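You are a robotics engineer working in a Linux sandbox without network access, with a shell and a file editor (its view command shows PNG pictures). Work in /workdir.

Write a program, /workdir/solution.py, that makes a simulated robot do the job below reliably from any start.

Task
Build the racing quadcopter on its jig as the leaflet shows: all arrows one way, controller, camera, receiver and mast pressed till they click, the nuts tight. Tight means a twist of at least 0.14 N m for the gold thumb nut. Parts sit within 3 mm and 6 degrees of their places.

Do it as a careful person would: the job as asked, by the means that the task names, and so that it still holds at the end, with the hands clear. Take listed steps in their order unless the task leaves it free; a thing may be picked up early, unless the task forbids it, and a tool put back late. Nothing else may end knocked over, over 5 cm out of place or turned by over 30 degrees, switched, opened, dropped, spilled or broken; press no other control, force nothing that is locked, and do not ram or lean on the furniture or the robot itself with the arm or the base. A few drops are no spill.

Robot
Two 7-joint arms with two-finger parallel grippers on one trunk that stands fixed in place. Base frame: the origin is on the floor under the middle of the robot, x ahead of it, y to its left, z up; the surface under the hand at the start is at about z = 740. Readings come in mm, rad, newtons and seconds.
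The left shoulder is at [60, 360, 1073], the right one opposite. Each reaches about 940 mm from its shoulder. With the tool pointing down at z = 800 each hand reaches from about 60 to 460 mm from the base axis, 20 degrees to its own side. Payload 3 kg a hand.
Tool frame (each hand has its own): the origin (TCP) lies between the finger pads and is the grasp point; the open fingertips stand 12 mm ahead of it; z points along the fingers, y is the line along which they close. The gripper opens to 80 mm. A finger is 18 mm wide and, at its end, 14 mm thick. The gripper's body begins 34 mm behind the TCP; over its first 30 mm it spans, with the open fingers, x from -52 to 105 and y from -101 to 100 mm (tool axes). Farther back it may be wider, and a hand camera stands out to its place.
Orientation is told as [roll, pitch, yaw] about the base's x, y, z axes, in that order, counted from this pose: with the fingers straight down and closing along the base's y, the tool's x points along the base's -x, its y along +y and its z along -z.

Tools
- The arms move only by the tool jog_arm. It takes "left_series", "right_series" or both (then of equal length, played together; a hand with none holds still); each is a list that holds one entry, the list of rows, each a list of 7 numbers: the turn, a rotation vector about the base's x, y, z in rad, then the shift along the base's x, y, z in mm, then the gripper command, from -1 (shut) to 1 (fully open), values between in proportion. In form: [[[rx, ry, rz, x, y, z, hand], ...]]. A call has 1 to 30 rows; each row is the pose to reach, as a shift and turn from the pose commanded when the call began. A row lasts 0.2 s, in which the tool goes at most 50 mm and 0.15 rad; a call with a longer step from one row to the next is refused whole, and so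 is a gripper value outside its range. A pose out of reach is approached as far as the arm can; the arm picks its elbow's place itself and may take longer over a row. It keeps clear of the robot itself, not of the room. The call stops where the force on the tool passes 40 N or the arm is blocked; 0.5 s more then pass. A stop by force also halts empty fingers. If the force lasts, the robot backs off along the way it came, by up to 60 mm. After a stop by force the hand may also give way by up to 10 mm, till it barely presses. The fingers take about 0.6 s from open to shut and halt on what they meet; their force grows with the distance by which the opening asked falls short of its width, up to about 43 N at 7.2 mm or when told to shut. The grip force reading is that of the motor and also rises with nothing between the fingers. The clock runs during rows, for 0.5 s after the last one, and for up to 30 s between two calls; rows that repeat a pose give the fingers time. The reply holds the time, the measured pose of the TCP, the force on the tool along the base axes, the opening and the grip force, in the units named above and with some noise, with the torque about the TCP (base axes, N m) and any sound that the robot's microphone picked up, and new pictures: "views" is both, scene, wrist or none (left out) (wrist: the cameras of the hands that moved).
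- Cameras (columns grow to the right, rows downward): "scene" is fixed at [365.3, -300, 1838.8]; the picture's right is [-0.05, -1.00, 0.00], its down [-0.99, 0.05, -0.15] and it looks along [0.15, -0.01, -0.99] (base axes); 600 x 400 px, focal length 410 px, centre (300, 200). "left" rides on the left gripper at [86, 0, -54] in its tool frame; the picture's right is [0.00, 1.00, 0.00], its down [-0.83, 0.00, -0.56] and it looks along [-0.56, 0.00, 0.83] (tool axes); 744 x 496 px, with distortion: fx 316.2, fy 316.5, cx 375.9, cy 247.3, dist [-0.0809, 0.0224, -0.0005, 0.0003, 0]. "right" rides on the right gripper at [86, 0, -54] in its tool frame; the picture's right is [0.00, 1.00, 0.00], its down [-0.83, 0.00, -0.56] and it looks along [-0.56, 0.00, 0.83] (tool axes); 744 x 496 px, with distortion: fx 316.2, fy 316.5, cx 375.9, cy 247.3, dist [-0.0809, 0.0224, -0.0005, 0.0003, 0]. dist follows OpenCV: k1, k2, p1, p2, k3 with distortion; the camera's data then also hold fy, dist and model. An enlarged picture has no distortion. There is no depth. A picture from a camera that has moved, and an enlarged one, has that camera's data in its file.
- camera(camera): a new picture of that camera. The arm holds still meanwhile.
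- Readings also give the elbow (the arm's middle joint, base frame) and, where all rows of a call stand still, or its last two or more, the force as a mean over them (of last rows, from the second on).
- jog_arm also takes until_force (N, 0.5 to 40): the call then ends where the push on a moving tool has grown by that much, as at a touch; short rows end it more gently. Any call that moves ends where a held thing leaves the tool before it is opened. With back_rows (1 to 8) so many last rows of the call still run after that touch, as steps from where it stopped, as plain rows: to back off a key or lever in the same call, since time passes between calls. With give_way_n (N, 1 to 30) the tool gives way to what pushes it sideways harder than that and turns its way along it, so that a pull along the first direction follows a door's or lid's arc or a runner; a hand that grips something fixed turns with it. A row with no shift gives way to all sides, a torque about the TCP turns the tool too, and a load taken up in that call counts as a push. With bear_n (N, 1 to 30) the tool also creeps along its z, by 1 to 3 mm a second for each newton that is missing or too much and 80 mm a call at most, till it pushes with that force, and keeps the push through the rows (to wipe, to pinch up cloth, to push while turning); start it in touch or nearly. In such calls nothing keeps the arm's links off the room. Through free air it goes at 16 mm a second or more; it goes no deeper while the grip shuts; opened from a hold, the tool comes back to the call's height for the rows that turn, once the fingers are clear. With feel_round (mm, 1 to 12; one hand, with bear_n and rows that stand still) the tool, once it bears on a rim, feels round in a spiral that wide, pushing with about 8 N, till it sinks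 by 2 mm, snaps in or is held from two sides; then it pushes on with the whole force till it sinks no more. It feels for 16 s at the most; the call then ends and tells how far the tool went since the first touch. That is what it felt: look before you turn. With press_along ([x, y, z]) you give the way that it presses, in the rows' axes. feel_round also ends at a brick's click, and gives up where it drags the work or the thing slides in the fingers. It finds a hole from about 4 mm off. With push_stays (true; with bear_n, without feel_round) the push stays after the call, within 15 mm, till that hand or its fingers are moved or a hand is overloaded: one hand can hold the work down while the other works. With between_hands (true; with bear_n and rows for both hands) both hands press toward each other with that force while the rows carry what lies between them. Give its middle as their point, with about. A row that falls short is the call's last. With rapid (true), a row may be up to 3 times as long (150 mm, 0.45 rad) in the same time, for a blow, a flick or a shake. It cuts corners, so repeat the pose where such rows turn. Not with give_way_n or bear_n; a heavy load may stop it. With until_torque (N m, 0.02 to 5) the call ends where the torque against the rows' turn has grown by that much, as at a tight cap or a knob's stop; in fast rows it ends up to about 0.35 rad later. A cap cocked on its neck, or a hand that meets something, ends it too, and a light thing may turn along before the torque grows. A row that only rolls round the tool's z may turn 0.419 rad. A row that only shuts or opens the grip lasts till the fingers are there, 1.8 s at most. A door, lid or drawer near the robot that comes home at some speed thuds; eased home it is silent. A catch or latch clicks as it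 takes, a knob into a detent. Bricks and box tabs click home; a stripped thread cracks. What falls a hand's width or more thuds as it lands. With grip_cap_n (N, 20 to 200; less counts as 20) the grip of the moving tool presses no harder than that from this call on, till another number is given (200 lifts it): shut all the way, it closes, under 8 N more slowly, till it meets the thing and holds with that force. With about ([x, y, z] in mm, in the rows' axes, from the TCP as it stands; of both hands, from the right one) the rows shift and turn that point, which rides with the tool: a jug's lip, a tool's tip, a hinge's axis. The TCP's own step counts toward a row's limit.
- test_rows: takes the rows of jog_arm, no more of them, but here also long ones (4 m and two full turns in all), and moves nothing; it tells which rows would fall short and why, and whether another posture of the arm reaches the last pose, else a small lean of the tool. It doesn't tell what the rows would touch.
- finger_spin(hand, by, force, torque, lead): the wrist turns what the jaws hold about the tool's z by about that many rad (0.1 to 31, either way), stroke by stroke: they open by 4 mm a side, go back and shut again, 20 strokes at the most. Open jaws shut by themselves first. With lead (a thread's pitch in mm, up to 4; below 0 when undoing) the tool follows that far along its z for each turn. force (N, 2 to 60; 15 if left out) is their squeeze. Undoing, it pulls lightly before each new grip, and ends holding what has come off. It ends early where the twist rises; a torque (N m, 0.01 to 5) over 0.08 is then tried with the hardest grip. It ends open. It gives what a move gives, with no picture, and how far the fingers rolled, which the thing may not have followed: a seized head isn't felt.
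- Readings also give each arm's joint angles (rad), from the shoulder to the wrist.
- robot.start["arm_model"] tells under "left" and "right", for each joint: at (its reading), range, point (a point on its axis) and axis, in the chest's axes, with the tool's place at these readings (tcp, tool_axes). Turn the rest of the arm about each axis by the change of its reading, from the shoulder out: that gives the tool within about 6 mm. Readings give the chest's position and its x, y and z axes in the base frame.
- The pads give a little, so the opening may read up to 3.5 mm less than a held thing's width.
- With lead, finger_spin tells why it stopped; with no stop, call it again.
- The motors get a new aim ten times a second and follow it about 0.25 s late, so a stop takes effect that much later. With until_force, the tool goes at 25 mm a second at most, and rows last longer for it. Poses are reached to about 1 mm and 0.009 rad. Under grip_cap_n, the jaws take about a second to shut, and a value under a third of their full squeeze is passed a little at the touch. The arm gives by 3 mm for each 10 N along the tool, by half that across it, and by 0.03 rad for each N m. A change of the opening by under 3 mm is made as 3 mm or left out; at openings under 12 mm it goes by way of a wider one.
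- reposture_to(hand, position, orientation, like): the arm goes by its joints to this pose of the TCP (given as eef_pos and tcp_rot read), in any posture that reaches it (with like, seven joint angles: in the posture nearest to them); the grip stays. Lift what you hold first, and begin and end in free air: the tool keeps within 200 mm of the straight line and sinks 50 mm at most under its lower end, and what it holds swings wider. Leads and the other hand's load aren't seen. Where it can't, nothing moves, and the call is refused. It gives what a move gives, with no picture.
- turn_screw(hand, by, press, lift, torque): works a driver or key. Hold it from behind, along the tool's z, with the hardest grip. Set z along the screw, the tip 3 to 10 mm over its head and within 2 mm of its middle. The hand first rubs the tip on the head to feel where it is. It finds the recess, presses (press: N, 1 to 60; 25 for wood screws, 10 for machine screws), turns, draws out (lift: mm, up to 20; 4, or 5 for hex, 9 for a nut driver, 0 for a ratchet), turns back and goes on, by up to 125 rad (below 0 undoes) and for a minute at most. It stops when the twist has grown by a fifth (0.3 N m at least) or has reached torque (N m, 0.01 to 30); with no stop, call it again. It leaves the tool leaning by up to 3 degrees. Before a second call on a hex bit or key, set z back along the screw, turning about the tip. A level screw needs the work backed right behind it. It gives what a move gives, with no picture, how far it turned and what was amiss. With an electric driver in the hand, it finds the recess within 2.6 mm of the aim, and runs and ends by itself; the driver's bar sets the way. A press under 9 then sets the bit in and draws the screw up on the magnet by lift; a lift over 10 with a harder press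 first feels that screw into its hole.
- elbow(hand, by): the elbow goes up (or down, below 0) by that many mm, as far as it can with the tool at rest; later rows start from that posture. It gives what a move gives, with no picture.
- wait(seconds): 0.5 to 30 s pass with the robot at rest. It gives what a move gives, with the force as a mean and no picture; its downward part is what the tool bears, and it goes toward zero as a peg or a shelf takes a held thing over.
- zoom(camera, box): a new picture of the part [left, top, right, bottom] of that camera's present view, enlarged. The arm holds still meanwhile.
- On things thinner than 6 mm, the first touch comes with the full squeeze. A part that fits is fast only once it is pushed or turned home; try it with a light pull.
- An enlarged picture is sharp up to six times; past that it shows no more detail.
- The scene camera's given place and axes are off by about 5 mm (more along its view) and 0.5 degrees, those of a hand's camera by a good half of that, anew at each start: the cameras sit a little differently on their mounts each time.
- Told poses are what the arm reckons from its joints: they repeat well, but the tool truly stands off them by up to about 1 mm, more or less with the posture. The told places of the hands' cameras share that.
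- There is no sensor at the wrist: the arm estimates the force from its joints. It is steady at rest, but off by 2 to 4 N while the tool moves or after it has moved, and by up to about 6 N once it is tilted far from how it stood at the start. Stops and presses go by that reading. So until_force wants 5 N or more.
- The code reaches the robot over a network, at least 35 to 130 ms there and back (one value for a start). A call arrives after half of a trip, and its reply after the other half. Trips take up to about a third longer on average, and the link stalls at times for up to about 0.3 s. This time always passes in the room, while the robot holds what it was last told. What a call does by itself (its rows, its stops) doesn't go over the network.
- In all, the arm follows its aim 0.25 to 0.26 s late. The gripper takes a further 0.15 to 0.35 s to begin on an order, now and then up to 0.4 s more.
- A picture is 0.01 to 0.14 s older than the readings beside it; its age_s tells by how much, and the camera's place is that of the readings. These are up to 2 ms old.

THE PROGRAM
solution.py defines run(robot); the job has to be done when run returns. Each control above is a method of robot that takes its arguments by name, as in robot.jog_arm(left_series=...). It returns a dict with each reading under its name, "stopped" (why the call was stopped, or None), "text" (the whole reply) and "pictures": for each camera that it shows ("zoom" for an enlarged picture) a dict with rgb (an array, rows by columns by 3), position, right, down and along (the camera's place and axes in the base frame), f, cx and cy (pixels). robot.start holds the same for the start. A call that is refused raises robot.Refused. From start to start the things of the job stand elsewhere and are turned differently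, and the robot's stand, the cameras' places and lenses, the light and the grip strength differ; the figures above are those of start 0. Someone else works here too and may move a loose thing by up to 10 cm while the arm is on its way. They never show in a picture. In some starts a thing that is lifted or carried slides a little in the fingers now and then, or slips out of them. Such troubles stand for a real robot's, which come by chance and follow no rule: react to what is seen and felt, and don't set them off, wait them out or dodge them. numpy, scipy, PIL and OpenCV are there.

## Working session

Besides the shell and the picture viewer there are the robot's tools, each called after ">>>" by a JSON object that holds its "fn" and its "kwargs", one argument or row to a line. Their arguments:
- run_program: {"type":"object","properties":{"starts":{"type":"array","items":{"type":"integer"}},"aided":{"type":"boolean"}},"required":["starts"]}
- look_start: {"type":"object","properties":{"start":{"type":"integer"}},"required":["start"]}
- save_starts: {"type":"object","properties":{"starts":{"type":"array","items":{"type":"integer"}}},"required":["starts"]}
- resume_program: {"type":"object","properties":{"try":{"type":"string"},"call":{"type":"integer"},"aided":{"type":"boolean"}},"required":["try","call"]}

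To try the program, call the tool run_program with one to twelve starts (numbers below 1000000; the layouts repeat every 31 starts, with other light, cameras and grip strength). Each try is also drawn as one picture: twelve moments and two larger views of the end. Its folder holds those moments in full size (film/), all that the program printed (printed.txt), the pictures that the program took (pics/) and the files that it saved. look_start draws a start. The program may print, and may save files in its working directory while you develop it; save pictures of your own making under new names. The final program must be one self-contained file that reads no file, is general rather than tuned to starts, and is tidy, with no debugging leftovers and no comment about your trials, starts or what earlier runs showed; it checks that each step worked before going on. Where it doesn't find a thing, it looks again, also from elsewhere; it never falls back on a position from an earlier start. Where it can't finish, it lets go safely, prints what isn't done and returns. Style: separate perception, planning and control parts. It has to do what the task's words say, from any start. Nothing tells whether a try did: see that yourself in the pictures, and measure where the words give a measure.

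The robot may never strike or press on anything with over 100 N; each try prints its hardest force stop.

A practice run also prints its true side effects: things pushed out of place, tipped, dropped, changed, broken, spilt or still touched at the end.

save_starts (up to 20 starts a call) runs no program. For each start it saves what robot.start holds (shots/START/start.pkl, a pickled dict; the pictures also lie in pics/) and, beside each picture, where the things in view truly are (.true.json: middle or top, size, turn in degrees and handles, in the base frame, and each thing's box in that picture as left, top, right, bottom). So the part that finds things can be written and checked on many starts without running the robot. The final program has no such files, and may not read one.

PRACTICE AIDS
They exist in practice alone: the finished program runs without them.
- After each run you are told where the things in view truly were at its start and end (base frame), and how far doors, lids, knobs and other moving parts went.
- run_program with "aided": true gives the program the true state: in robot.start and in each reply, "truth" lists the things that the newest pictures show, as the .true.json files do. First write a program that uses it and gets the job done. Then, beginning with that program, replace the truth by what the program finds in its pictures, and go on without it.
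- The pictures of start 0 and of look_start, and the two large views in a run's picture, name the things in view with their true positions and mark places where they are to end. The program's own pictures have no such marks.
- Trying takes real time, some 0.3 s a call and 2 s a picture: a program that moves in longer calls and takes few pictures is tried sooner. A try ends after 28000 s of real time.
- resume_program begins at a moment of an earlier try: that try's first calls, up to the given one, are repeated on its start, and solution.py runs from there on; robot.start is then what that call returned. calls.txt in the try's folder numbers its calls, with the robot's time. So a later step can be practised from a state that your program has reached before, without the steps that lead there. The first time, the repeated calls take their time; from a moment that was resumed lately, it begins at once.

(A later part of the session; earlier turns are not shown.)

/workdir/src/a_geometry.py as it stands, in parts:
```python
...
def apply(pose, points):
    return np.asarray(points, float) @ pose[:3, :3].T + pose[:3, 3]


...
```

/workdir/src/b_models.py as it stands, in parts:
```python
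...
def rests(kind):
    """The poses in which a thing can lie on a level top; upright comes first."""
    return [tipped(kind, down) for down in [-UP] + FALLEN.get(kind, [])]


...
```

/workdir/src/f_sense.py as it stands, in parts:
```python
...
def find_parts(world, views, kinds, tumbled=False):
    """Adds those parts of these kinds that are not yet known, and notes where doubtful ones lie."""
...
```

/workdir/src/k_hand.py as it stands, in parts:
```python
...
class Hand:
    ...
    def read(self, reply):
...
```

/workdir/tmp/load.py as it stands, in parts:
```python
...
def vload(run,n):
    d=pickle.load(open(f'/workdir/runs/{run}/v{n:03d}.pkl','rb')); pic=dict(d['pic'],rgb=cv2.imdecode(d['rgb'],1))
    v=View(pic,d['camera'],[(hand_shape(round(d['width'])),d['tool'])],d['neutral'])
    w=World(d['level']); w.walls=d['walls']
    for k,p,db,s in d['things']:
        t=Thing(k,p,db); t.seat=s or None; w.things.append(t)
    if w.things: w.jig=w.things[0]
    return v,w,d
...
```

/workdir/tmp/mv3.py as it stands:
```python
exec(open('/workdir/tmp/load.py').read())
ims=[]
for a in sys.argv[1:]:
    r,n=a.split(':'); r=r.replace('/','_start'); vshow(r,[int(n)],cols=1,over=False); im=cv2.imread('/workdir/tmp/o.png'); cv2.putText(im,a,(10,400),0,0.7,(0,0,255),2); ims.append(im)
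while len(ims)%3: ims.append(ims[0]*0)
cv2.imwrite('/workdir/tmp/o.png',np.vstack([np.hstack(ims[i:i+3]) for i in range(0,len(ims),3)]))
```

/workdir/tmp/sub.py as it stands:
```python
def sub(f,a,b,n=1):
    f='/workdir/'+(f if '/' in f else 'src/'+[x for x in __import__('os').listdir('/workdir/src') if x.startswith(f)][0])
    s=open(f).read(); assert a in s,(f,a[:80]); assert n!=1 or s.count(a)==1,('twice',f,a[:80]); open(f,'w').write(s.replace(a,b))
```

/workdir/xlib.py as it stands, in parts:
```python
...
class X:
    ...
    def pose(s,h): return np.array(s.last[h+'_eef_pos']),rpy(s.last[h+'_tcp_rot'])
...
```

```bash
cd /workdir && export OMP_NUM_THREADS=1 && python3 tmp/mv3.py 044/273:35 044/273:36 044/273:37 044/273:38 044/273:39 044/273:40 | head; cat src/e_detect.py | sed -n 1,300p
```

```text
# =====================================================================================
# Perception, part 2: finding things by their colours and edges
# =====================================================================================

HUES = {"red": (-20, 10, 0.45, 2), "orange": (11, 28, 0.36, 2), "wood": (27, 43, 0.26, 0.6),
        "yellow": (32, 62, 0.58, 2), "green": (105, 170, 0.3, 2), "blue": (200, 245, 0.4, 2),
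        "purple": (250, 325, 0.2, 2)}  # the range of hue and of saturation, where the table counts as neutral
COLOURS = list(HUES) + ["black", "white", "grey"]
BOXES = ("camera", "receiver")
QUARTER_TURNS = [turn(z=k * np.pi / 2) for k in (1, 2, 3)]
FLIPS = {kind: [shift(z=height) @ turn(x=np.pi)] for kind, height in (("camera", 24), ("receiver", 16), ("nut", 12))}
TWINS = {  # the turns, in a thing's own frame, after which its outline is much the same
    "jig": [turn(z=np.pi)], "camera": FLIPS["camera"],
    **dict.fromkeys(("bottom plate", "deck plate", "top plate"), [shift(5) @ turn(z=np.pi)]),
    **dict.fromkeys(("power board", "controller", "receiver"), QUARTER_TURNS)}
USUAL_RESTS = {"camera": 3, "standoff": 2}  # in how many of their rests these often lie; other parts stand upright
Guess = namedtuple("Guess", "score pose view pattern")
Found = namedtuple("Found", "kind pose score")


def ramp(values, low, high):
    return np.clip((values - low) / (high - low), 0, 1)


def table_colour(pictures):
    """The colour that the table has for one camera: the commonest of the pale, even ones."""
    pixels = np.vstack([cv2.resize(rgb, None, fx=0.125, fy=0.125, interpolation=cv2.INTER_AREA)[:42].reshape(-1, 3)
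                        for rgb in pictures]).astype(float) + 1
    tints = np.log(pixels[:, [0, 2]] / pixels[:, [1]])
    pale = (norm(tints) < 0.4) & (pixels[:, 1] > 0.5 * np.median(pixels[:, 1]))
    pixels, tints = pixels[pale], tints[pale]
    trials = tints[::max(1, len(tints) // 200)]
    support = (norm(tints[None] - trials[:, None]) < 0.03).sum(1) * np.exp(3 * (trials[:, 1] - trials[:, 0]))
    return np.median(pixels[norm(tints - trials[support.argmax()]) < 0.04], axis=0)


def colour_maps(view):
    """For each of the colours, how well each pixel agrees with it, from 0 to 255."""
    if "colours" not in view.cache:
        balanced = cv2.GaussianBlur(view.rgb.astype(np.float32), (0, 0), 0.6) / view.neutral.astype(np.float32)
        hue, saturation, value = cv2.split(cv2.cvtColor(balanced, cv2.COLOR_RGB2HSV))
        hue = np.where(hue > 335, hue - 360, hue)
        small, pale = (cv2.resize(layer, None, fx=0.125, fy=0.125, interpolation=cv2.INTER_AREA)
                       for layer in (value, saturation))
        light = np.ones_like(small)
        for blur in (9, 5):
            table = ((pale < 0.13) & (small > 0.6 * light) & (small < 1.3 * light)).astype(np.float32)
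            total, count = (cv2.GaussianBlur(a, (0, 0), blur) for a in (small * table, table))
            light = (total + 0.05 * light) / (count + 0.05)
        value = value / cv2.resize(light, value.shape[::-1])
        tinted = ramp(value * saturation, 0.08, 0.2)
        saturation = saturation + 0.5 * ramp(value, 1.5, 1.9) * ramp(hue, 40, 45) * ramp(saturation, 0.2, 0.3)  # gleams
        maps = [ramp(hue, low - 3, low + 2) * ramp(hue, high + 3, high - 2)
                * ramp(saturation, least - 0.08, least + 0.06) * ramp(saturation, most + 0.06, most - 0.06) * tinted
                for low, high, least, most in HUES.values()]
        neutral = ramp(saturation, 0.26, 0.16)
        black, white = ramp(value, 0.68, 0.5) * ramp(value * saturation, 0.42, 0.28), ramp(value, 1.12, 1.35) * neutral
        maps += [black, white, neutral * (1 - black) * (1 - white)]
        view.cache["colours"] = (255 * np.array(maps)).astype(np.uint8)
    return view.cache["colours"]


class Pattern:
    """Points of a thing that lies in one of its rests, with the colours that should and should not show there."""

    def __init__(self, kind, rest):
        self.kind, self.shape, self.rest = kind, SHAPES[kind], rest
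        pitch = max(0.5, self.shape.radius / 150)
        first, top, owner, foot = self.shape.relief(rest, pitch)
        names = np.array([COLOURS.index(colour) if colour else -2 for colour in self.shape.colours] + [-1])
        labels = names[owner].astype(np.int32)
        for colour, mark in self.shape.marks if rest[2, 2] > 0.9 else []:
            corners = np.round(apply(rest, mark)[:, 1::-1] / pitch - first[::-1]).astype(np.int32)
            cv2.fillPoly(labels, [corners], COLOURS.index(colour) if colour else -2)
        random = np.random.default_rng(0)
        areas = {label: (labels == label).sum() * pitch ** 2 for label in np.unique(labels) if label >= 0}
        self.main = max(areas, key=areas.get)
        self.area = areas[self.main]
        groups = []
        for label, area in areas.items():
            depth = distance_transform_edt(labels == label) * pitch
            least = min(max(1.5, pitch), 0.55 * depth.max())
            cells = random.permutation(np.argwhere(depth >= least))[:16]
            if label == self.main:
                inside = distance_transform_edt(owner >= 0) * pitch
                rim = np.argwhere((depth >= least) & (inside < least + 2.5))
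                cells = np.vstack([cells, random.permutation(rim)[:26]])
            high, low = top[tuple(cells.T)], foot[tuple(cells.T)]
            sunk = random.random(len(cells)) * (high - low) * (len(areas) == 1)
            groups.append((np.c_[(cells + first) * pitch, high - sunk], label, True, area ** 0.3))
        if COLOURS[self.main] != "grey" or len(areas) == 1:  # the table is grey too, so marks are the better sign
            padded = np.pad(owner < 0, 16, constant_values=True)
            gap, nearest = distance_transform_edt(padded, return_indices=True)
            cells = random.permutation(np.argwhere(np.abs(gap * pitch - max(4.5, 3 * pitch)) < pitch))[:36]
            beside = tuple(nearest[:, cells[:, 0], cells[:, 1]] - 16)
            groups.append((np.c_[(cells - 16 + first) * pitch, (top[beside] + foot[beside]) / 2], self.main, False,
                           self.area ** 0.3))
        self.points = apply(inverse(rest), np.vstack([group[0] for group in groups]))
        member = np.repeat(np.arange(len(groups)), [len(group[0]) for group in groups])
        self.colours, self.wanted, powers = (np.array([group[k] for group in groups]) for k in (1, 2, 3))
        self.colours, self.wanted, self.powers = self.colours[member], self.wanted[member], powers / powers.sum()
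        self.groups = (member[:, None] == np.arange(len(groups))).astype(np.float32)
        keys = [COLOURS.index(name) for name in ("orange", "black") if "plate" in kind]
        self.keys = {key: areas[key] for key in keys if key in areas} or {self.main: self.area}

    def scores(self, poses, views):
        """How well the colours agree with the pictures, for each of many poses."""
        points = placed(poses, self.points)
        total, count = np.zeros((2,) + points.shape[:2], np.float32)
        for view in views:
            rows, columns, shown = view.cells(points)
            total += colour_maps(view)[self.colours, rows, columns] * shown
            count += shown
        agree = np.where(self.wanted, total / 255, count - total / 255)
        doubt = 0.08 * self.groups.sum(0)
        shares = (agree @ self.groups + 0.3 * doubt) / (count @ self.groups + doubt)
        return np.exp(np.log(0.05 + 0.95 * shares) @ self.powers)

    def guesses(self, world, view, level, within):
        """For each patch of a key colour in the picture, the pose on that level that suits it best."""
        guesses, random = [], world.random
        for key, area in self.keys.items():
            patches = ((colour_maps(view)[key] > 110) & view.unhidden()).astype(np.uint8)
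            patches &= view.covered([world.jig.body]) if COLOURS[key] == "grey" else 1
            count, labels, stats, middles = cv2.connectedComponentsWithStats(patches)
            anchors = apply(self.rest, self.points[(self.colours == key) & self.wanted])
            for index in range(1, count):
                left, top, width, height, size = stats[index]
                place = view.on_level(middles[index], level)[0] if size > 5 else None
                size = size / view.scale(place) ** 2 / area if size > 5 and within(place) else 0
                if not 0.12 < size < 25:
                    continue
                pixels = np.argwhere(labels[top:top + height, left:left + width] == index)[:, ::-1] + [left, top]
                trials = int((120 + 14 * min(self.shape.radius, 130)) * np.clip(size, 0.7, 3))
                anchor = anchors[random.integers(len(anchors), size=trials)]
                spins = Rotation.from_rotvec(random.uniform(-np.pi, np.pi, (trials, 1)) * UP)
                poses = np.tile(np.eye(4), (trials, 1, 1))
                poses[:, :3, :3] = spins.as_matrix()
                poses[:, :3, 3] = view.on_level(pixels[random.integers(len(pixels), size=trials)],
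                                                level + anchor[:, 2]) - spins.apply(anchor)
                poses = poses @ self.rest
                scores = self.scores(poses, [view])
                for _ in range(1 + (size > 1.5) + (size > 3)):
                    best = scores.argmax()
                    guesses.append(Guess(scores[best], poses[best], view, self))
                    apart = norm((poses - poses[best])[:, :3] @ np.r_[self.shape.middle, 1])
                    scores = scores * (apart > self.shape.radius)
        return guesses


@functools.cache
def patterns(kind):
    return [Pattern(kind, rest) for rest in rests(kind) + [tipped(kind, down) for down in PROPPED.get(kind, [])]]


def climb(pattern, pose, views, spreads, random, rounds=6, trials=130):
    """Improves a rough pose by rounds of random steps; spreads holds typical steps. None if the colours are wrong."""
    shape, best = pattern.shape, 0.0
    for number in range(rounds):
        steps = random.standard_normal((trials, len(spreads))) @ spreads
        steps[0] = 0
        poses = stepped(shape, pose, steps)
        scores = pattern.scores(poses, views)
        if number == 2:
            if best < 0.45:
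                return None
            edge_scores = edge_scorer(shape, pose, views, 110)
        if number >= 2:
            scores = scores * (0.25 + edge_scores(poses, 2.5 if number < rounds - 2 else 1.3))
        order = np.argsort(-scores)[:trials // 8]
        pose, best = poses[order[0]], scores[order[0]]
        spreads = np.vstack([(steps[order] - steps[order].mean(0)) / np.sqrt(len(order)) * 0.9, 0.45 * spreads])
    return pose


def judge(pattern, pose, views):
    """From 0 to 1, how well colours and edges together bear out that the thing lies there."""
    edges = edge_scorer(pattern.shape, pose, views, 220)(pose[None], 0.5)[0]
    return float(pattern.scores(pose[None], views)[0] * np.sqrt(edges))


def best_views(shape, pose, views, most=4):
    """The views that show the thing largest."""
    middle = apply(pose, shape.middle)
    points = apply(pose, shape.points[::max(1, len(shape.points) // 30)])
    merits = np.array([view.sees(points).mean() ** 2 * view.scale(middle) / norm(view.eye - middle) for view in views])
    return [views[k] for k in np.argsort(-merits)[:most] if merits[k] > 0.1 * merits.max()]


def arrow_match(shape, pose, views):
    """From 0 to 1, how well the pictures show the thing's arrow near where this pose puts it; None if out of view."""
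    mark = shape.marks[0][1]
    middle, length = (mark.min(0) + mark.max(0)) / 2, np.ptp(mark[:, 0])
    points = middle + grid((0.7 * length, length / 12), (0.5 * length, length / 12), 0, 0, 0, 0)[:, :3]
    inside = np.array([cv2.pointPolygonTest(mark[:, :2].astype(np.float32), point[:2], False) > 0 for point in points])
    points = apply(pose, points + grid((4, 1), (1, 1), 0, 0, 0, 0)[:, None, :3])
    expected, matches = unit(inside - inside.mean()), []
    for view in views:
        rows, columns, shown = view.cells(points)
        tones = view.tones(0.8)[rows, columns]
        if shown.mean() > 0.9:
            tones = (tones - tones[shown].mean(0)) * shown[..., None]
            matches.append(norm(expected @ tones) / (norm(tones.reshape(len(tones), -1)) + 0.2))
    return np.mean(matches, axis=0).max() if matches else None


def right_way_round(pattern, pose, views, spreads, reaches):
    """Of this pose and those that the thing's outline can hardly tell from it, the right one."""
    shape = pattern.shape
    twins = [pose @ twin for twin in TWINS.get(pattern.kind, [])]
    if twins and shape.marks and shape.marks[0][0] and pose[2, 2] > 0.5:
        best = int(np.argmax([arrow_match(shape, pose, views) or 0.7]
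                             + [arrow_match(shape, twin, views) or 0.35 for twin in twins]))
        return refine(shape, twins[best - 1], views, spreads, (3,) + reaches, 200).pose if best else pose
    twins = [refine(shape, twin, views, spreads, reaches, 200).pose for twin in twins if abs(twin - pose)[2, 2] < 0.5]
    return max([pose] + twins, key=lambda candidate: judge(pattern, candidate, views)) if twins else pose


def pin_down(pattern, pose, source, views, random, tilts):
    """From a guess in one view to the best fit in all of them.

    There is one attempt for each of the tilts, which tells how far the thing may lean; with 0 it keeps its height too.
    """
    shape, best = pattern.shape, Found(pattern.kind, pose, 0.0)
    views, ray = best_views(shape, pose, views), source.eye - apply(pose, shape.middle)
    wide, reaches = 1.5 + shape.radius / 25, (2.5, 1.5, 1)
    for tilt in tilts:
        if not views or (best.score > 0.7 and shape.radius < 50):
            break
        spreads = np.diag([wide, wide, 0, tilt, tilt, 0.04 + 2.5 / shape.radius])
        spreads[2, :3] = bool(tilt) * 7 * ray / ray[2]
        rough = climb(pattern, moved(pose, 0.8 * spreads[2]), views, spreads, random, rounds=9 if tilt else 6)
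        if rough is None:
            continue
        bounds = [2, 2, 2, tilt, tilt, 0.1] if tilt else [2, 2, 0.3, 0.002, 0.002, 0.1]
        fit = right_way_round(pattern, refine(shape, rough, views, bounds, reaches, 200).pose, views, bounds, reaches)
        score = judge(pattern, fit, views)
        if score > best.score + 0.015 and lowest(shape, fit) > lowest(shape, pose) - 5 - 2 * tilt * shape.radius:
            best = Found(pattern.kind, fit, score)
    return best


def overlap(kind, pose, other_kind, other_pose):
    """Whether two things in these poses would take up much of the same room."""
    pair = sorted([(SHAPES[kind], pose), (SHAPES[other_kind], other_pose)], key=lambda entry: entry[0].radius)
    (small, small_pose), (large, large_pose) = pair
    if norm(apply(small_pose, small.middle) - apply(large_pose, large.middle)) > small.radius + large.radius:
        return False
    if kind == other_kind and norm((apply(pose, small.middle) - apply(other_pose, small.middle))[:2]) < 8:
        return True
    back = inverse(large_pose) @ small_pose
    apart = norm(apply(back, small.middle) - large.middle)
    if "plate" in kind and "plate" in other_kind and abs(back[2, 3]) > 6:  # one lies over the other
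        return False
    if other_kind in KIT and small.radius > 0.7 * large.radius and apart < min(small.radius * 0.6, 16):
        return True
    gaps = large.gaps(apply(back, small.points[::max(1, len(small.points) // 60)]))
    near = np.mean(gaps < (2 if kind in KIT and other_kind in KIT else -1.5))
    return near > (0.3 if small.radius > 0.6 * large.radius else 0.6)


def distinct(entries, known):
    """The best of the finds that clash neither with each other nor with a known thing, best first."""
    chosen = []
    for entry in sorted(entries, key=lambda entry: -entry.score):
        if not any(overlap(entry.kind, entry.pose, other.kind, other.pose) for other in chosen + known):
            chosen.append(entry)
    return chosen


def floating(world, kind, poses):
    """For each pose, whether the part would hang in the air."""
    return world.rise(placed(poses, part_points(kind)[::3]), WIDE, world.things) < -8


def lifted(world, guess, views):
    """A guess from one view, moved along the line of sight to the height at which all the views agree best."""
    shape, ray = guess.pattern.shape, guess.view.eye - apply(guess.pose, guess.pattern.shape.middle)
    heights = world.level - lowest(shape, guess.pose) + np.arange(0, 80, 3)
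    poses = stepped(shape, guess.pose, np.outer(heights, np.r_[ray / ray[2], 0, 0, 0]))
    scores = guess.pattern.scores(poses, views) * ~floating(world, guess.pattern.kind, poses)
    return guess._replace(score=scores.max(), pose=poses[scores.argmax()])


def first_guesses(world, lying, views, tumbled):
    """Rough poses in which the colours suggest one of these patterns, best first."""
    regions = [(world.level, world.in_work_area)]
    regions += [(world.level + 45, lambda place: norm((place - world.jig.middle)[:2]) < 150)] * tumbled
    guesses = [guess for pattern, view, (level, within) in itertools.product(lying, views, regions)
               for guess in pattern.guesses(world, view, level, within) if guess.score > 0.4]
    guesses = [lifted(world, guess, views) if tumbled else guess for guess in guesses]
    return sorted(guesses, key=lambda guess: -guess.score)


def find(world, lying, views, tumbled):
    """Finds of one kind's patterns that are none of the known things. A tumbled part may lie aslant and high up."""
    kind = lying[0].kind
    shape, count, found, tried = SHAPES[kind], world.missing(kind), [], []
    tilts = (0, 0.12 if shape.radius > 50 else 0.03) + (0.3,) * tumbled
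    for score, pose, view, pattern in first_guesses(world, lying, views, tumbled):
```

View /workdir/tmp/o.png

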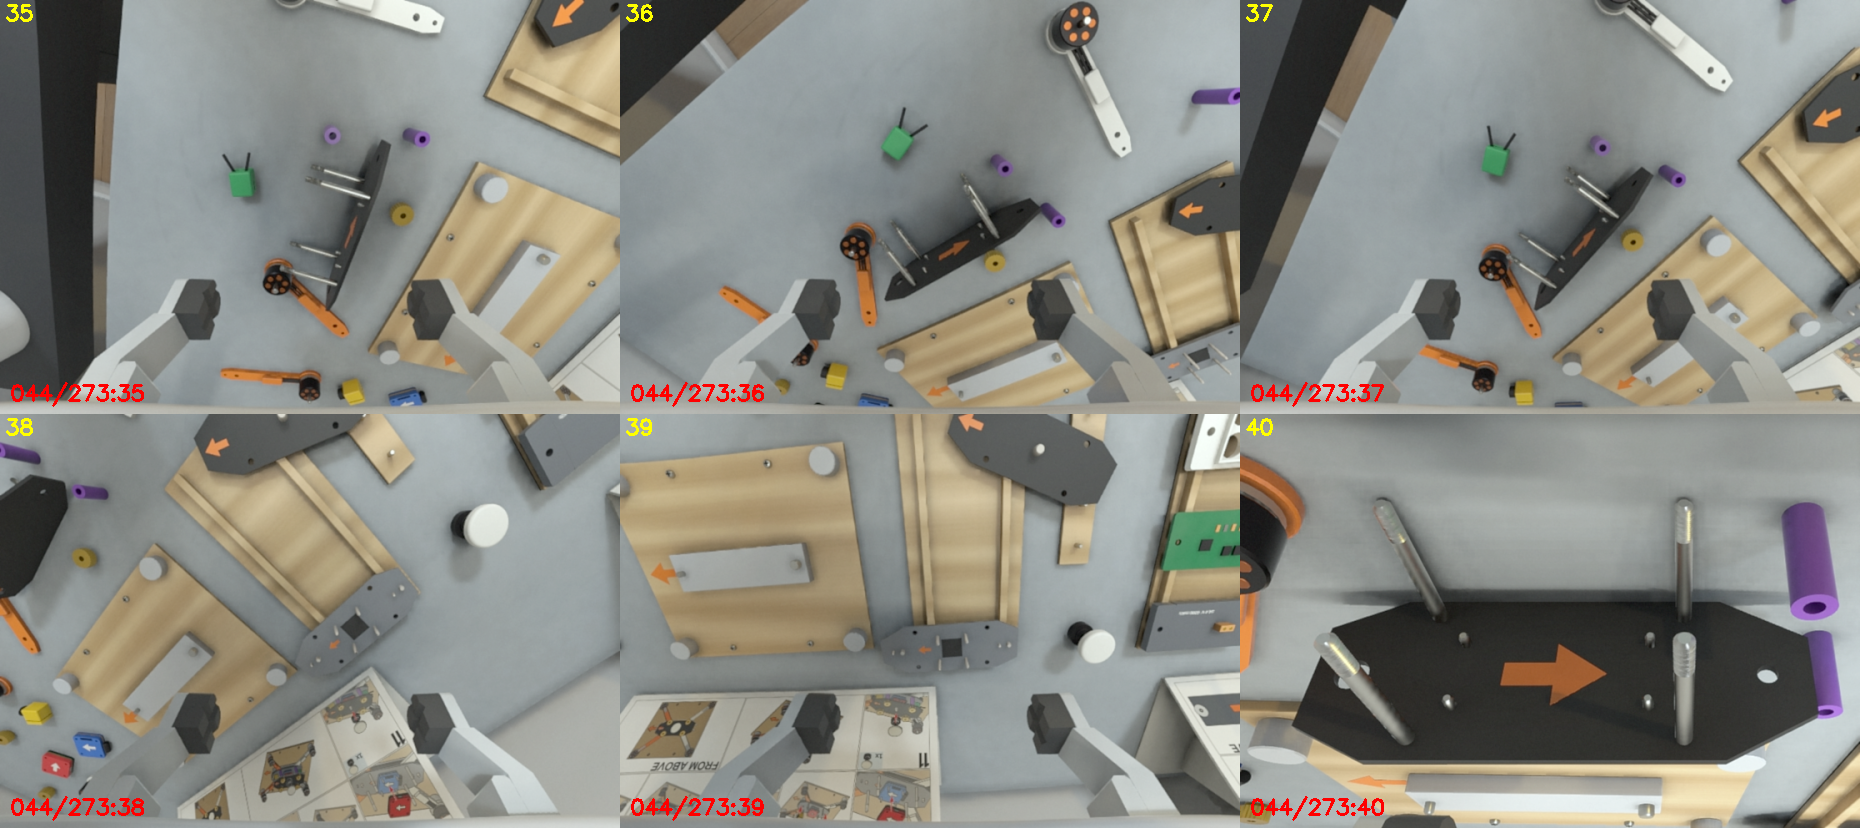

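```bash
cd /workdir && sed -n 300,345p src/e_detect.py; cat tmp/load.py; cat tmp/mv3.py; grep -H "inspect bottom plate\|close bottom plate" runs/0*/log.txt | awk '/close bottom/ && $NF>60' | head -30; ls tmp/*.py | tr '\n' ' '
```

```text
    for score, pose, view, pattern in first_guesses(world, lying, views, tumbled):
        middle = apply(pose, shape.middle)
        repeats = sum(other is pattern and norm(middle - place) < 8 + shape.radius / 3 for other, place in tried)
        sure = [entry for entry in found if entry.score > 0.6]
        if len(tried) > (2 if tumbled else 8) + 6 * count or (len(sure) >= count and score < 0.7):
            break
        if (repeats >= 1 + (not any(overlap(kind, pose, kind, entry.pose) for entry in sure))
                or not world.in_work_area(middle)
                or any(overlap(kind, pose, thing.kind, thing.pose) for thing in world.mistakable(kind))):
            continue
        tried.append((pattern, middle))
        entry = pin_down(pattern, pose, view, views, world.random, tilts)
        middle = apply(entry.pose, shape.middle)
        fixtures = [thing for thing in world.things if thing.kind not in KIT]
        sunk = world.heights(middle[None], 0, fixtures)[0] - lowest(shape, entry.pose)
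        if 3 < sunk < 25 and shape.radius < 45 and not tumbled:
            ray = view.eye - middle
            entry = pin_down(pattern, shift(*ray * sunk / ray[2]) @ entry.pose, view, views, world.random, tilts)
        elif not tumbled and floating(world, kind, entry.pose[None])[0]:
            entry = max(pin_down(pattern, pose, view, views, world.random, [0]),
                        entry._replace(score=entry.score - 0.1), key=lambda option: option.score)
        unusual = USUAL_RESTS.get(kind, 1) <= patterns(kind).index(pattern) < len(rests(kind))
        if lowest(shape, entry.pose) > world.level - 5 and not (tumbled and floating(world, kind, entry.pose[None])[0]):
            found.append(entry._replace(score=entry.score - 0.08 * unusual))
    return found


def find_wooden(kind, views, level, centre, known=()):
    """A wooden fixture within some 500 mm of the centre: its outline is laid over a plan of where wood shows."""
    shape, pattern, pitch = SHAPES[kind], patterns(kind)[0], 4.0
    places = np.stack(np.mgrid[-450:450:pitch, -600:600:pitch], -1) + centre[:2]
    total, count = np.zeros((2,) + places.shape[:2], np.float32)
    for view in views:
        rows, columns, shown = view.cells(np.dstack([places, np.full(places.shape[:2], level + 6)]))
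        total += shown * colour_maps(view)[pattern.main, rows, columns] / 255
        count += shown
    plan = (2 * total - count) / np.maximum(count, 1)
    for thing in known:
        plan[thing.heights(places, 0) > 0] = -0.5
    half = int(shape.radius / pitch) + 5
    first, _, owner, _ = shape.relief(shift(half * pitch, half * pitch), pitch)
    wood, body = np.zeros((2, 2 * half + 1, 2 * half + 1), np.float32)
    for layer, cells in ((wood, np.array(shape.colours + [None])[owner] == "wood"), (body, owner >= 0)):
        layer[tuple((np.argwhere(cells) + first).T)] = 1
    ring = cv2.dilate(body, np.ones((7, 7), np.uint8)) - wood
    stencil, peaks = 0.6 * wood / wood.sum() - 0.4 * ring / ring.sum(), []
import sys,pickle,glob,json,time,os
sys.path[:0]=['/workdir/tmp','/workdir']
log=lambda *a:None
for f_ in sorted(glob.glob('/workdir/src/[a-y]_*.py')): exec(compile(open(f_).read(),f_,'exec'))
from mont import montage
np.set_printoptions(suppress=True,precision=2,linewidth=170)
def campose(p):
    T=np.eye(4); R=np.array([p['right'],p['down'],p['along']]).T; u,_,v=np.linalg.svd(R); T[:3,:3]=u@v; T[:3,3]=p['position']; return T
def draw(view,items,most=1500,gamma=.7,scale=1):
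    im=(255*(view.rgb[:,:,::-1]/255.)**gamma).astype('u1').copy()
    if scale!=1: im=cv2.resize(im,None,fx=scale,fy=scale,interpolation=cv2.INTER_CUBIC)
    for sh,T in items:
        for p in outline(sh,T,view,most)[1]: cv2.circle(im,tuple((((p+.5)*scale-.5)*16).astype(int)),11,(0,255,0),-1,cv2.LINE_AA,4)
    return im
NAMES={'bottom plate':'bottom plate','orange motor arm':'orange arm','white motor arm':'white arm','grey deck plate':'deck plate','blue power board':'power board','purple standoff':'standoff','top plate':'top plate','red flight controller':'controller','yellow nose camera':'camera','green tail receiver':'receiver','white compass mast':'mast','gold thumb nut':'nut'}
def truepose(t):
    k=NAMES[t['name']]; return k,shift(*t['centre'])@turn(0,0,t['yaw']*DEG)@(turn(np.pi/2,0,0) if k=='camera' and t['tilt']>80 else np.eye(4))@shift(*-SHAPES[k].middle)
def vload(run,n):
    d=pickle.load(open(f'/workdir/runs/{run}/v{n:03d}.pkl','rb')); pic=dict(d['pic'],rgb=cv2.imdecode(d['rgb'],1))
    v=View(pic,d['camera'],[(hand_shape(round(d['width'])),d['tool'])],d['neutral'])
    w=World(d['level']); w.walls=d['walls']
    for k,p,db,s in d['things']:
        t=Thing(k,p,db); t.seat=s or None; w.things.append(t)
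    if w.things: w.jig=w.things[0]
    return v,w,d
def vshow(run,ns,out='tmp/o.png',cols=3,over=True):
    ims=[]
    for n in ns:
        v,w,d=vload(run,n); it=[(t.shape,d['tool']@d['load'][1] if d['load'] and False else t.pose) for t in w.things]
        if d['load']: it.append((SHAPES[d['load'][0]],d['tool']@d['load'][1]))
        im=draw(v,it if over else [],400); im=cv2.resize(im,(620,414),interpolation=cv2.INTER_AREA); cv2.putText(im,str(n),(5,20),0,.7,(0,255,255),2); ims.append(im)
    while len(ims)%cols and len(ims)>cols: ims.append(ims[0]*0)
    cv2.imwrite('/workdir/'+out,np.vstack([np.hstack(ims[i:i+cols]) for i in range(0,len(ims),cols)]))
exec(open('/workdir/tmp/load.py').read())
ims=[]
for a in sys.argv[1:]:
    r,n=a.split(':'); r=r.replace('/','_start'); vshow(r,[int(n)],cols=1,over=False); im=cv2.imread('/workdir/tmp/o.png'); cv2.putText(im,a,(10,400),0,0.7,(0,0,255),2); ims.append(im)
while len(ims)%3: ims.append(ims[0]*0)
cv2.imwrite('/workdir/tmp/o.png',np.vstack([np.hstack(ims[i:i+3]) for i in range(0,len(ims),3)]))
runs/027_start118/log.txt: 218.3   close bottom plate 0.85 0.37 96.3
runs/030_start174/log.txt: 165.9   close bottom plate 0.06 0.04 93.7
runs/030_start174/log.txt: 199.7   close bottom plate 0.84 0.83 95.3
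runs/044_start273/log.txt: 413.4   close bottom plate 1.0 1.0 179.8
runs/044_start273/log.txt: 465.5   close bottom plate 0.84 0.83 95.5
tmp/am.py tmp/balls.py tmp/bf.py tmp/bf2.py tmp/built.py tmp/cases.py tmp/cf.py tmp/ci.py tmp/clr.py tmp/cm.py tmp/col.py tmp/d1.py tmp/d10.py tmp/d11.py tmp/d12.py tmp/d13.py tmp/d2.py tmp/d20.py tmp/d21.py tmp/d22.py tmp/d23.py tmp/d24.py tmp/d25.py tmp/d26.py tmp/d3.py tmp/d4.py tmp/d5.py tmp/d6.py tmp/d7.py tmp/d8.py tmp/d9.py tmp/det.py tmp/dims.py tmp/drops.py tmp/dropstat.py tmp/e1.py tmp/e2.py tmp/e3.py tmp/e4.py tmp/ed1.py tmp/ed2.py tmp/ends.py tmp/ev.py tmp/f3.py tmp/f4.py tmp/f5.py tmp/fd.py tmp/fd2.py tmp/feas.py tmp/fh.py tmp/fing.py tmp/fing2.py tmp/fit1.py tmp/fit2.py tmp/fit3.py tmp/flips.py tmp/flips2.py tmp/h1.py tmp/h2.py tmp/h3.py tmp/h4.py tmp/hf.py tmp/holes.py tmp/hs.py tmp/jig.py tmp/joint.py tmp/joint2.py tmp/joint3.py tmp/joint4.py tmp/load.py tmp/m0.py tmp/mkworld.py tmp/mock.py tmp/mont.py tmp/mv.py tmp/mv3.py tmp/patchw.py tmp/pm.py tmp/prof.py tmp/rect.py tmp/st.py tmp/sub.py tmp/sv.py tmp/sv2.py tmp/sw.py tmp/sw2.py tmp/sw3.py tmp/t1.py tmp/top.py tmp/unused.py tmp/vs.py tmp/wall.py tmp/why.py tmp/why2.py tmp/wl.py tmp/wmap.py tmp/wrap.py 
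```

```bash
cd /workdir && sed -n 360,436p src/e_detect.py; for r in 027_start118 030_start174; do echo $r; grep -n -A28 "dropped bottom" runs/$r/log.txt | cut -c1-130 | head -44; done
```

```text
def slid_home(entry, views, way, extent):
    """A long thing that shows only in part, slid along that way of its own until its ends fit too."""
    pattern = patterns(entry.kind)[0]
    steps = np.outer(np.arange(-extent, extent, 1.5), np.r_[entry.pose[:3, :3] @ way, 0, 0, 0])
    poses = stepped(pattern.shape, entry.pose, steps)
    corners = pattern.shape.solids[0].corners
    side = corners[corners @ way == (corners @ way).max()]
    spots = np.random.default_rng(0).dirichlet(np.ones(len(side)), 40) @ side * [1, 1, 0.4]
    spots = np.vstack([spots, spots - 2 * np.outer(spots @ way, way)])
    outward, scores = np.sign(spots @ way)[:, None] * way * 3.5, np.zeros(len(poses))
    for view in views:
        (rows, columns, shown), (far_rows, far_columns, far_shown) = (
            view.cells(placed(poses, spots + sign * outward)) for sign in (-1, 1))
        colour = colour_maps(view)[pattern.main]
        scores += (shown * far_shown * (colour[rows, columns] / 255 - colour[far_rows, far_columns] / 255)).sum(1)
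    scores = np.maximum(scores, 1) * pattern.scores(poses, views) ** 2
    pose = refine(pattern.shape, poses[scores.argmax()], views, [2, 2, 0.3, 0.002, 0.002, 0.02], (3, 2, 1.5), 300).pose
    return Found(entry.kind, pose, judge(pattern, pose, views))


def find_leaflets(views, jig):
    """The leaflets, which stand behind the jig and face the robot."""
    pattern, random, found = patterns("leaflet")[0], np.random.default_rng(0), []
    behind = flat(*jig[:3, 3] + [220, 200, 0], wrap(2 * yaw_of(jig) + np.pi) / 2)
    poses = stepped(pattern.shape, behind, grid((100, 7), (800, 9), 0, 0, 0, (0.05, 0.05)))
    scores = np.concatenate([pattern.scores(part, views) for part in np.array_split(poses, 20)])
    for _ in range(2):
        best = pin_down(pattern, poses[scores.argmax()], views[0], views, random, [0])
        found.append(max(best, slid_home(best, views, np.array(ACROSS), 260), key=lambda entry: entry.score))
        scores = scores * (np.abs(poses[:, 1, 3] - found[-1].pose[1, 3]) > 420)
    return [entry for entry in found if entry.score > 0.4]


def find_table_edge(views, jig, heading):
    """The long straight edge of the table that lies that way from the jig: (outward direction, distance, score)."""
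    best = (None, None, 0.0)
    for angle in heading + np.arange(-0.08, 0.081, 0.008):
        out, along = np.array([np.cos(angle), np.sin(angle), 0]), np.array([-np.sin(angle), np.cos(angle), 0])
        offsets = np.arange(200, 720, 2.0)
        points = jig[:3, 3] + offsets[:, None, None] * out + np.arange(-500, 500, 20.0)[:, None] * along
        total, count = np.zeros((2, len(offsets)))
        for view in views:
            rows, columns, shown = view.cells(points)
            way = np.gradient(view.project(points[::16]), axis=1).repeat(16, 0)[:len(offsets)]
            direction = np.round(np.arctan2(-way[..., 0], way[..., 1]) * 8 / np.pi).astype(int) % 8
            total += (view.edge_maps(1)[direction, rows, columns] * shown).sum(1) / 255
            count += shown.sum(1)
        scores = total / (count + 12)
        if scores.max() > best[2]:
            nearest = np.argmax(scores > 0.7 * scores.max())  # the edge's underside shows as a second line beyond it
            best = out, offsets[nearest + scores[nearest:nearest + 3].argmax()] + out @ jig[:3, 3], scores.max()
    return best


def foreign_pixels(view, things):
    """Where the picture shows neither bare table nor one of the things."""
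    edgy = cv2.dilate(view.edge_maps(1).max(0), np.ones((3, 3), np.uint8)) > 150
    odd = cv2.morphologyEx(((colour_maps(view)[COLOURS.index("grey")] < 128) | edgy).astype(np.uint8),
                           cv2.MORPH_CLOSE, np.ones((7, 7), np.uint8))
    known = cv2.dilate(view.covered([(thing.shape, thing.pose) for thing in things]), np.ones((17, 17), np.uint8))
    return (odd > 0) & (known == 0)


def clutter_heights(views, things, places, level):
    """How high above the table something unknown may reach over each place; not a number where no view shows it."""
    foreign = [foreign_pixels(view, things) for view in views]
    heights, standing = np.zeros(len(places)), np.ones(len(places), bool)
    for low, high in itertools.pairwise((0, 10, 20, 35, 50, 70, 100)):
        seen, free = np.zeros((2, len(places)), bool)
        for view, pixels in zip(views, foreign):
            rows, columns, shown = view.cells(at_height(places, level + low))
            seen |= shown
            free |= shown & ~pixels[rows, columns]
        heights[~seen & (low == 0)] = np.nan
        standing &= seen & ~free
        heights[standing] = high
    return heights
027_start118
90: 170.9 dropped bottom plate [489.  22. 815.]
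91- 170.9 find again bottom plate [489.  22. 739.]
92-   view 25
93-   view 26
94-   view 27
95- 178.7 stock gone [] missing ['bottom plate']
96- 178.7 found bottom plate [231. 206. 781.] 0.76 46
97-   view 28
98- 188.4   close bottom plate 0.08 0.09 46.4
99- 188.4   colours 0.33
100- 188.4 inspect bottom plate 0.07 [-12.45  -1.77 -24.22 -68.09   3.21 160.41]
101- 188.4 not there bottom plate [231. 206. 781.]
102- 188.4 find again bottom plate [231. 206. 781.]
103-   view 29
104-   view 30
105-   view 31
106- 195.7 stock gone [] missing ['bottom plate']
107- 195.7 found bottom plate [499.   8. 771.] 0.48 76
108- 195.7 found bottom plate [478.  21. 782.] 0.51 81
109-   view 32
110-   view 33
111- 209.8 stock gone [] missing ['bottom plate']
112- 209.8 found bottom plate [473.  54. 768.] 0.64 96
113-   view 34
114- 218.3   close bottom plate 0.85 0.37 96.3
115- 218.3   colours 0.8
116- 218.3 inspect bottom plate 0.85 [  4.45   2.56   1.33 -94.65 150.7  -19.79]
117- 218.3   close standoff 0.53 0.2 25.6
118- 218.3   colours 0.26
030_start174
67: 129.2 dropped bottom plate [469. 152. 882.]
68- 129.2 find again bottom plate [469. 152. 740.]
69-   view 19
70-   view 20
71-   view 21
72- 139.6 stock gone [] missing ['bottom plate']
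73- 139.6 found bottom plate [208. 131. 781.] 0.61 93
74- 149.8 refused right [ 380. -380.  990.] [177. 169. 862.]
75- 158.5 travel right True [211. 148. 866.] [177. 169. 862.]
76-   view 22
77- 165.9   close bottom plate 0.06 0.04 93.7
78- 165.9   colours 0.25
79- 165.9 inspect bottom plate 0.04 [-4.74  3.06 -0.04 -0.39 -1.   -1.39]
80- 165.9 not there bottom plate [208. 131. 781.]
81- 165.9 find again bottom plate [208. 131. 781.]
82-   view 23
83-   view 24
84-   view 25
85- 173.9 stock gone [] missing ['bottom plate']
86- 173.9 found bottom plate [493. 107. 770.] 0.52 84
87- 173.9 found bottom plate [502. 240. 813.] 0.52 44
88-   view 26
89-   view 27
90- 189.0 stock gone [] missing ['bottom plate']
91- 189.0 found bottom plate [467. 150. 767.] 0.67 95
92-   view 28
93- 199.7   close bottom plate 0.84 0.83 95.3
94- 199.7   colours 0.74
95- 199.7 inspect bottom plate 0.83 [   4.28    3.65   -0.77 -106.67  142.79  -16.2 ]
```

```bash
cd /workdir && export OMP_NUM_THREADS=1 && cat > tmp/sd.py <<'E'
exec(open('/workdir/tmp/load.py').read())
cases=[('044_start273',[35,36,37],(428,-86,767)),('027_start118',[25,26,27],(473,54,768)),('027_start118',[29,30,31],(473,54,768)),('030_start174',[19,20,21],(467,150,767)),('030_start174',[23,24,25],(467,150,767)),('044_start273',[45,46,47],(465,127,777))]
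for run,ns,tr in cases:
  for seed in (0,1):
    L=[vload(run,n) for n in ns]; w=L[-1][1]; views=[l[0] for l in L]; w.random=np.random.default_rng(seed)
    w.things=[t for t in w.things if t.kind!='bottom plate']; t0=time.time()
    find_parts(w,views,['bottom plate'],tumbled=True)
    got=[t for t in w.things if t.kind=='bottom plate']
    print(run,ns,[(t.middle-tr,round(np.degrees(np.arccos(t.pose[2,2]))),t.doubt) for t in got],'hints',[(round(h.score,2),(apply(h.pose,SHAPES[h.kind].middle)-tr).round()) for h in w.hints][:3],f'{time.time()-t0:.0f}s',flush=True)
E
sed -n 1,108p src/f_sense.py; python3 tmp/sd.py
```

```text
# =====================================================================================
# Perception, part 3: keeping the world up to date from pictures
# =====================================================================================

SURE = 0.53  # the score from which a thing counts as seen
FIRST_LOOK, SECOND_LOOK = 2.0, 1.5  # how far off (mm) a part may be after the survey, and after a search for it
WALL_GAP = 19.0  # between the table and the walls
FINGERS = Shape([(None, solid) for solid in finger_solids(FULLY_OPEN)])
SEARCH_ORDER = ("bottom plate", "top plate", "deck plate", "orange arm", "white arm", "mast", "power board",
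                "controller", "receiver", "camera", "standoff", "nut")


def mount_from_fingers(view, tool):
    """A picture of the open fingers in the tool's frame, its camera set to where it truly sits."""
    view = view.within(tool)
    view.hiders, view.mask = [], None
    steps = grid((7, 0.5), (7, 0.5), (9, 1.5), 0, 0, 0)
    steps[:, :3] = steps[:, :3] @ view.camera[:3, :3].T
    rough = best_step(FINGERS, np.eye(4), [view], steps, 0.3)[0]
    fit = refine(FINGERS, rough, [view], [2, 2, 2, 0.001, 0.001, 0.001], (1, 0.6, 0.4))
    view.camera = inverse(fit.pose) @ view.camera
    return view


def calibrate(mounts, finger_views, shots, jig):
    """Refines the cameras' mounts and the jig's pose together. A shot is (number of its mount, tool pose, view)."""
    def mount(k, numbers):
        return mounts[k] @ motion(numbers[6 * k + 6:6 * k + 12])

    sights = [(FINGERS, view, lambda numbers, k=k: inverse(mount(k, numbers))) for k, view in enumerate(finger_views)]
    sights += [(SHAPES["jig"], view,
                lambda numbers, k=k, tool=tool: inverse(tool @ mount(k, numbers)) @ moved(jig, numbers))
               for k, tool, view in shots]
    spreads = np.r_[3, 3, 1, 0.001, 0.001, 0.02, np.tile([1, 1, 1, 0.006, 0.006, 0.006], len(mounts))]
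    numbers = align(sights, spreads, (4, 2.5, 1.5, 1, 0.6, 0.4), 400)[0]
    return [mount(k, numbers) for k in range(len(mounts))], moved(jig, numbers)


def hidden_by(views, things):
    return [view.behind([thing.body for thing in things]) for view in views]


def find_furniture(world, views):
    """Adds the leaflets and the walls behind the table's edges."""
    for entry in find_leaflets(views, world.jig.pose):
        world.things.append(Thing("leaflet", entry.pose, 2 + 30 * (entry.score < 0.55)))
    views = hidden_by(views, world.things[1:])
    for heading in (-np.pi / 2, 0):
        out, distance, score = find_table_edge(views, world.jig.pose, heading)
        if score > 0.3:
            world.walls.append((out, distance + WALL_GAP))


def find_holders(world, views):
    """Adds the rack and the peg strip, which stand beside the jig."""
    views = hidden_by(views, [thing for thing in world.things if thing is not world.jig])
    for kind in ("rack", "peg strip"):
        fixtures = [thing for thing in world.things if thing.kind in ("jig", "rack")]
        entry = find_wooden(kind, views, world.level, world.jig.middle - [0, 110, 0], fixtures)
        log("found", kind, entry.pose[:2, 3].round(), round(yaw_of(entry.pose) / DEG), round(entry.score, 2))  #dev
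        if entry.score > 0.25:
            world.things.append(Thing(kind, entry.pose, 2.0))


def find_parts(world, views, kinds, tumbled=False):
    """Adds those parts of these kinds that are not yet known, and notes where doubtful ones lie."""
    views = hidden_by(views, [thing for thing in world.things
                              if thing.kind == "leaflet" or "plate" in thing.kind and not thing.seat])
    for kind in kinds:
        for _ in range(2):
            own = hidden_by(views, [thing for thing in world.mistakable(kind)
                                    if "plate" not in kind and alike(thing.kind, kind)])
            count, usual = world.missing(kind), patterns(kind)[:USUAL_RESTS.get(kind, 1)]
            known = [thing for thing in world.things if thing.kind not in KIT] + world.mistakable(kind)
            entries = distinct(find(world, usual, own, False), known) if count else []
            if tumbled and sum(entry.score > 0.72 for entry in entries) < count:
                entries += [entry for pattern in patterns(kind) for entry in find(world, [pattern], own, True)]
                entries = distinct(entries, known)
            for entry in entries[:count]:
                log("found", kind, apply(entry.pose, SHAPES[kind].middle).round(), round(entry.score, 2), round(tilt_of(entry.pose) / DEG))  #dev
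                if entry.score > SURE:
                    thing = Thing(kind, entry.pose, SECOND_LOOK if tumbled else FIRST_LOOK)
                    if thing.low[2] < world.level - 1.5 and not thing.reaches_over(world.jig):
                        thing.put(laid_flat(kind, thing.pose, world.level, thing.middle + 1e4 * UP), thing.doubt)
                    world.things.append(thing)
                    views = hidden_by(views, [thing]) if "plate" in kind else views
                elif entry.score > 0.3:
                    world.hints.append(entry)


def find_everything(world, views):
    find_furniture(world, views)
    find_parts(world, views, SEARCH_ORDER[:3])
    find_holders(world, views)
    find_parts(world, views, SEARCH_ORDER[3:])
    find_clutter(world, views)


def find_clutter(world, views):
    pitch, first = 5.0, np.array([30, -180])
    places = (np.stack(np.mgrid[:200, :340], -1) + first) * pitch
    views = hidden_by(views, [thing for thing in world.things if thing.kind == "leaflet"])
    heights = clutter_heights(views, world.things, places.reshape(-1, 2), world.level).reshape(places.shape[:2])
    heights = np.nan_to_num(heights, nan=5).astype(np.float32)
    heights = cv2.morphologyEx(heights, cv2.MORPH_OPEN, np.ones((2, 2), np.uint8))
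    world.clutter = first - 1, np.pad(cv2.dilate(heights, np.ones((3, 3), np.uint8)), 1), pitch


044_start273 [35, 36, 37] [] hints [(0.45, array([48.,  4.,  3.])), (0.44, array([46.,  5.,  7.]))] 13s
044_start273 [35, 36, 37] [] hints [(0.51, array([296., 167.,  23.])), (0.45, array([350., 126.,  13.]))] 12s
027_start118 [25, 26, 27] [(array([-0.04, -0.3 ,  1.11]), 96, 1.5)] hints [] 5s
027_start118 [25, 26, 27] [(array([-0.18, -0.32,  0.53]), 97, 1.5)] hints [] 5s
027_start118 [29, 30, 31] [] hints [(0.47, array([ 17., -42.,   6.])), (0.52, array([ 21., -39.,   7.]))] 5s
027_start118 [29, 30, 31] [(array([  6.39, -44.27,  11.3 ]), 69, 1.5)] hints [] 3s
030_start174 [19, 20, 21] [(array([ 29.42, -40.66,  -0.06]), 95, 1.5)] hints [(0.53, array([ 29., -40.,   2.]))] 10s
030_start174 [19, 20, 21] [] hints [(0.53, array([ 30., -40.,   2.])), (0.53, array([ 30., -40.,   2.]))] 10s
030_start174 [23, 24, 25] [] hints [(0.45, array([ 158., -106.,    0.])), (0.52, array([ 27., -42.,   2.]))] 7s
030_start174 [23, 24, 25] [(array([125.31, -85.62,  -0.67]), 0, 1.5)] hints [(0.52, array([ 27., -42.,   2.]))] 7s
044_start273 [45, 46, 47] [(array([-0.34,  0.11, -0.29]), 8, 1.5)] hints [] 1s
044_start273 [45, 46, 47] [(array([-0.32,  0.15, -0.35]), 8, 1.5)] hints [] 1s
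```

```bash
cd /workdir/tmp && export OMP_NUM_THREADS=1 && python3 - <<'E'
from sub import sub
sub('e_','''        self.kind, self.shape, self.rest = kind, SHAPES[kind], rest
''','''        self.kind, self.shape, self.rest = kind, SHAPES[kind], rest
        if "plate" in kind and abs(rest[2, 2]) < 0.3:  # a plate that stands on its edge is told by its face
            rest = rests(kind)[1]
''')
E
cd ..; python3 tmp/sd.py
```

```text
044_start273 [35, 36, 37] [] hints [(0.51, array([279., 165.,  32.])), (0.42, array([309., 178.,  12.]))] 9s
044_start273 [35, 36, 37] [] hints [(0.48, array([310., 162.,   9.])), (0.48, array([287., 165.,  28.]))] 9s
027_start118 [25, 26, 27] [] hints [(0.44, array([-0., -0.,  1.])), (0.44, array([-0., -0.,  0.]))] 6s
027_start118 [25, 26, 27] [] hints [(0.35, array([ 27., -46.,  12.])), (0.36, array([-121., -216.,    8.]))] 6s
027_start118 [29, 30, 31] [] hints [(0.42, array([86., 98., -2.])), (0.52, array([298., 350.,   2.]))] 3s
027_start118 [29, 30, 31] [] hints [(0.5, array([-14., -43.,   9.])), (0.48, array([267., 382.,  -2.]))] 3s
030_start174 [19, 20, 21] [] hints [(0.46, array([-5., -1.,  3.])), (0.43, array([ 29., -39.,   3.]))] 7s
030_start174 [19, 20, 21] [(array([-0.78,  2.04,  2.79]), 95, 1.5)] hints [] 4s
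030_start174 [23, 24, 25] [(array([-2.65, -1.69,  0.02]), 95, 1.5)] hints [] 2s
030_start174 [23, 24, 25] [] hints [(0.52, array([-1., -0., -0.])), (0.51, array([-5., -2.,  3.]))] 5s
044_start273 [45, 46, 47] [(array([-0.34,  0.11, -0.29]), 8, 1.5)] hints [] 1s
044_start273 [45, 46, 47] [(array([-0.32,  0.15, -0.35]), 8, 1.5)] hints [] 1s
```

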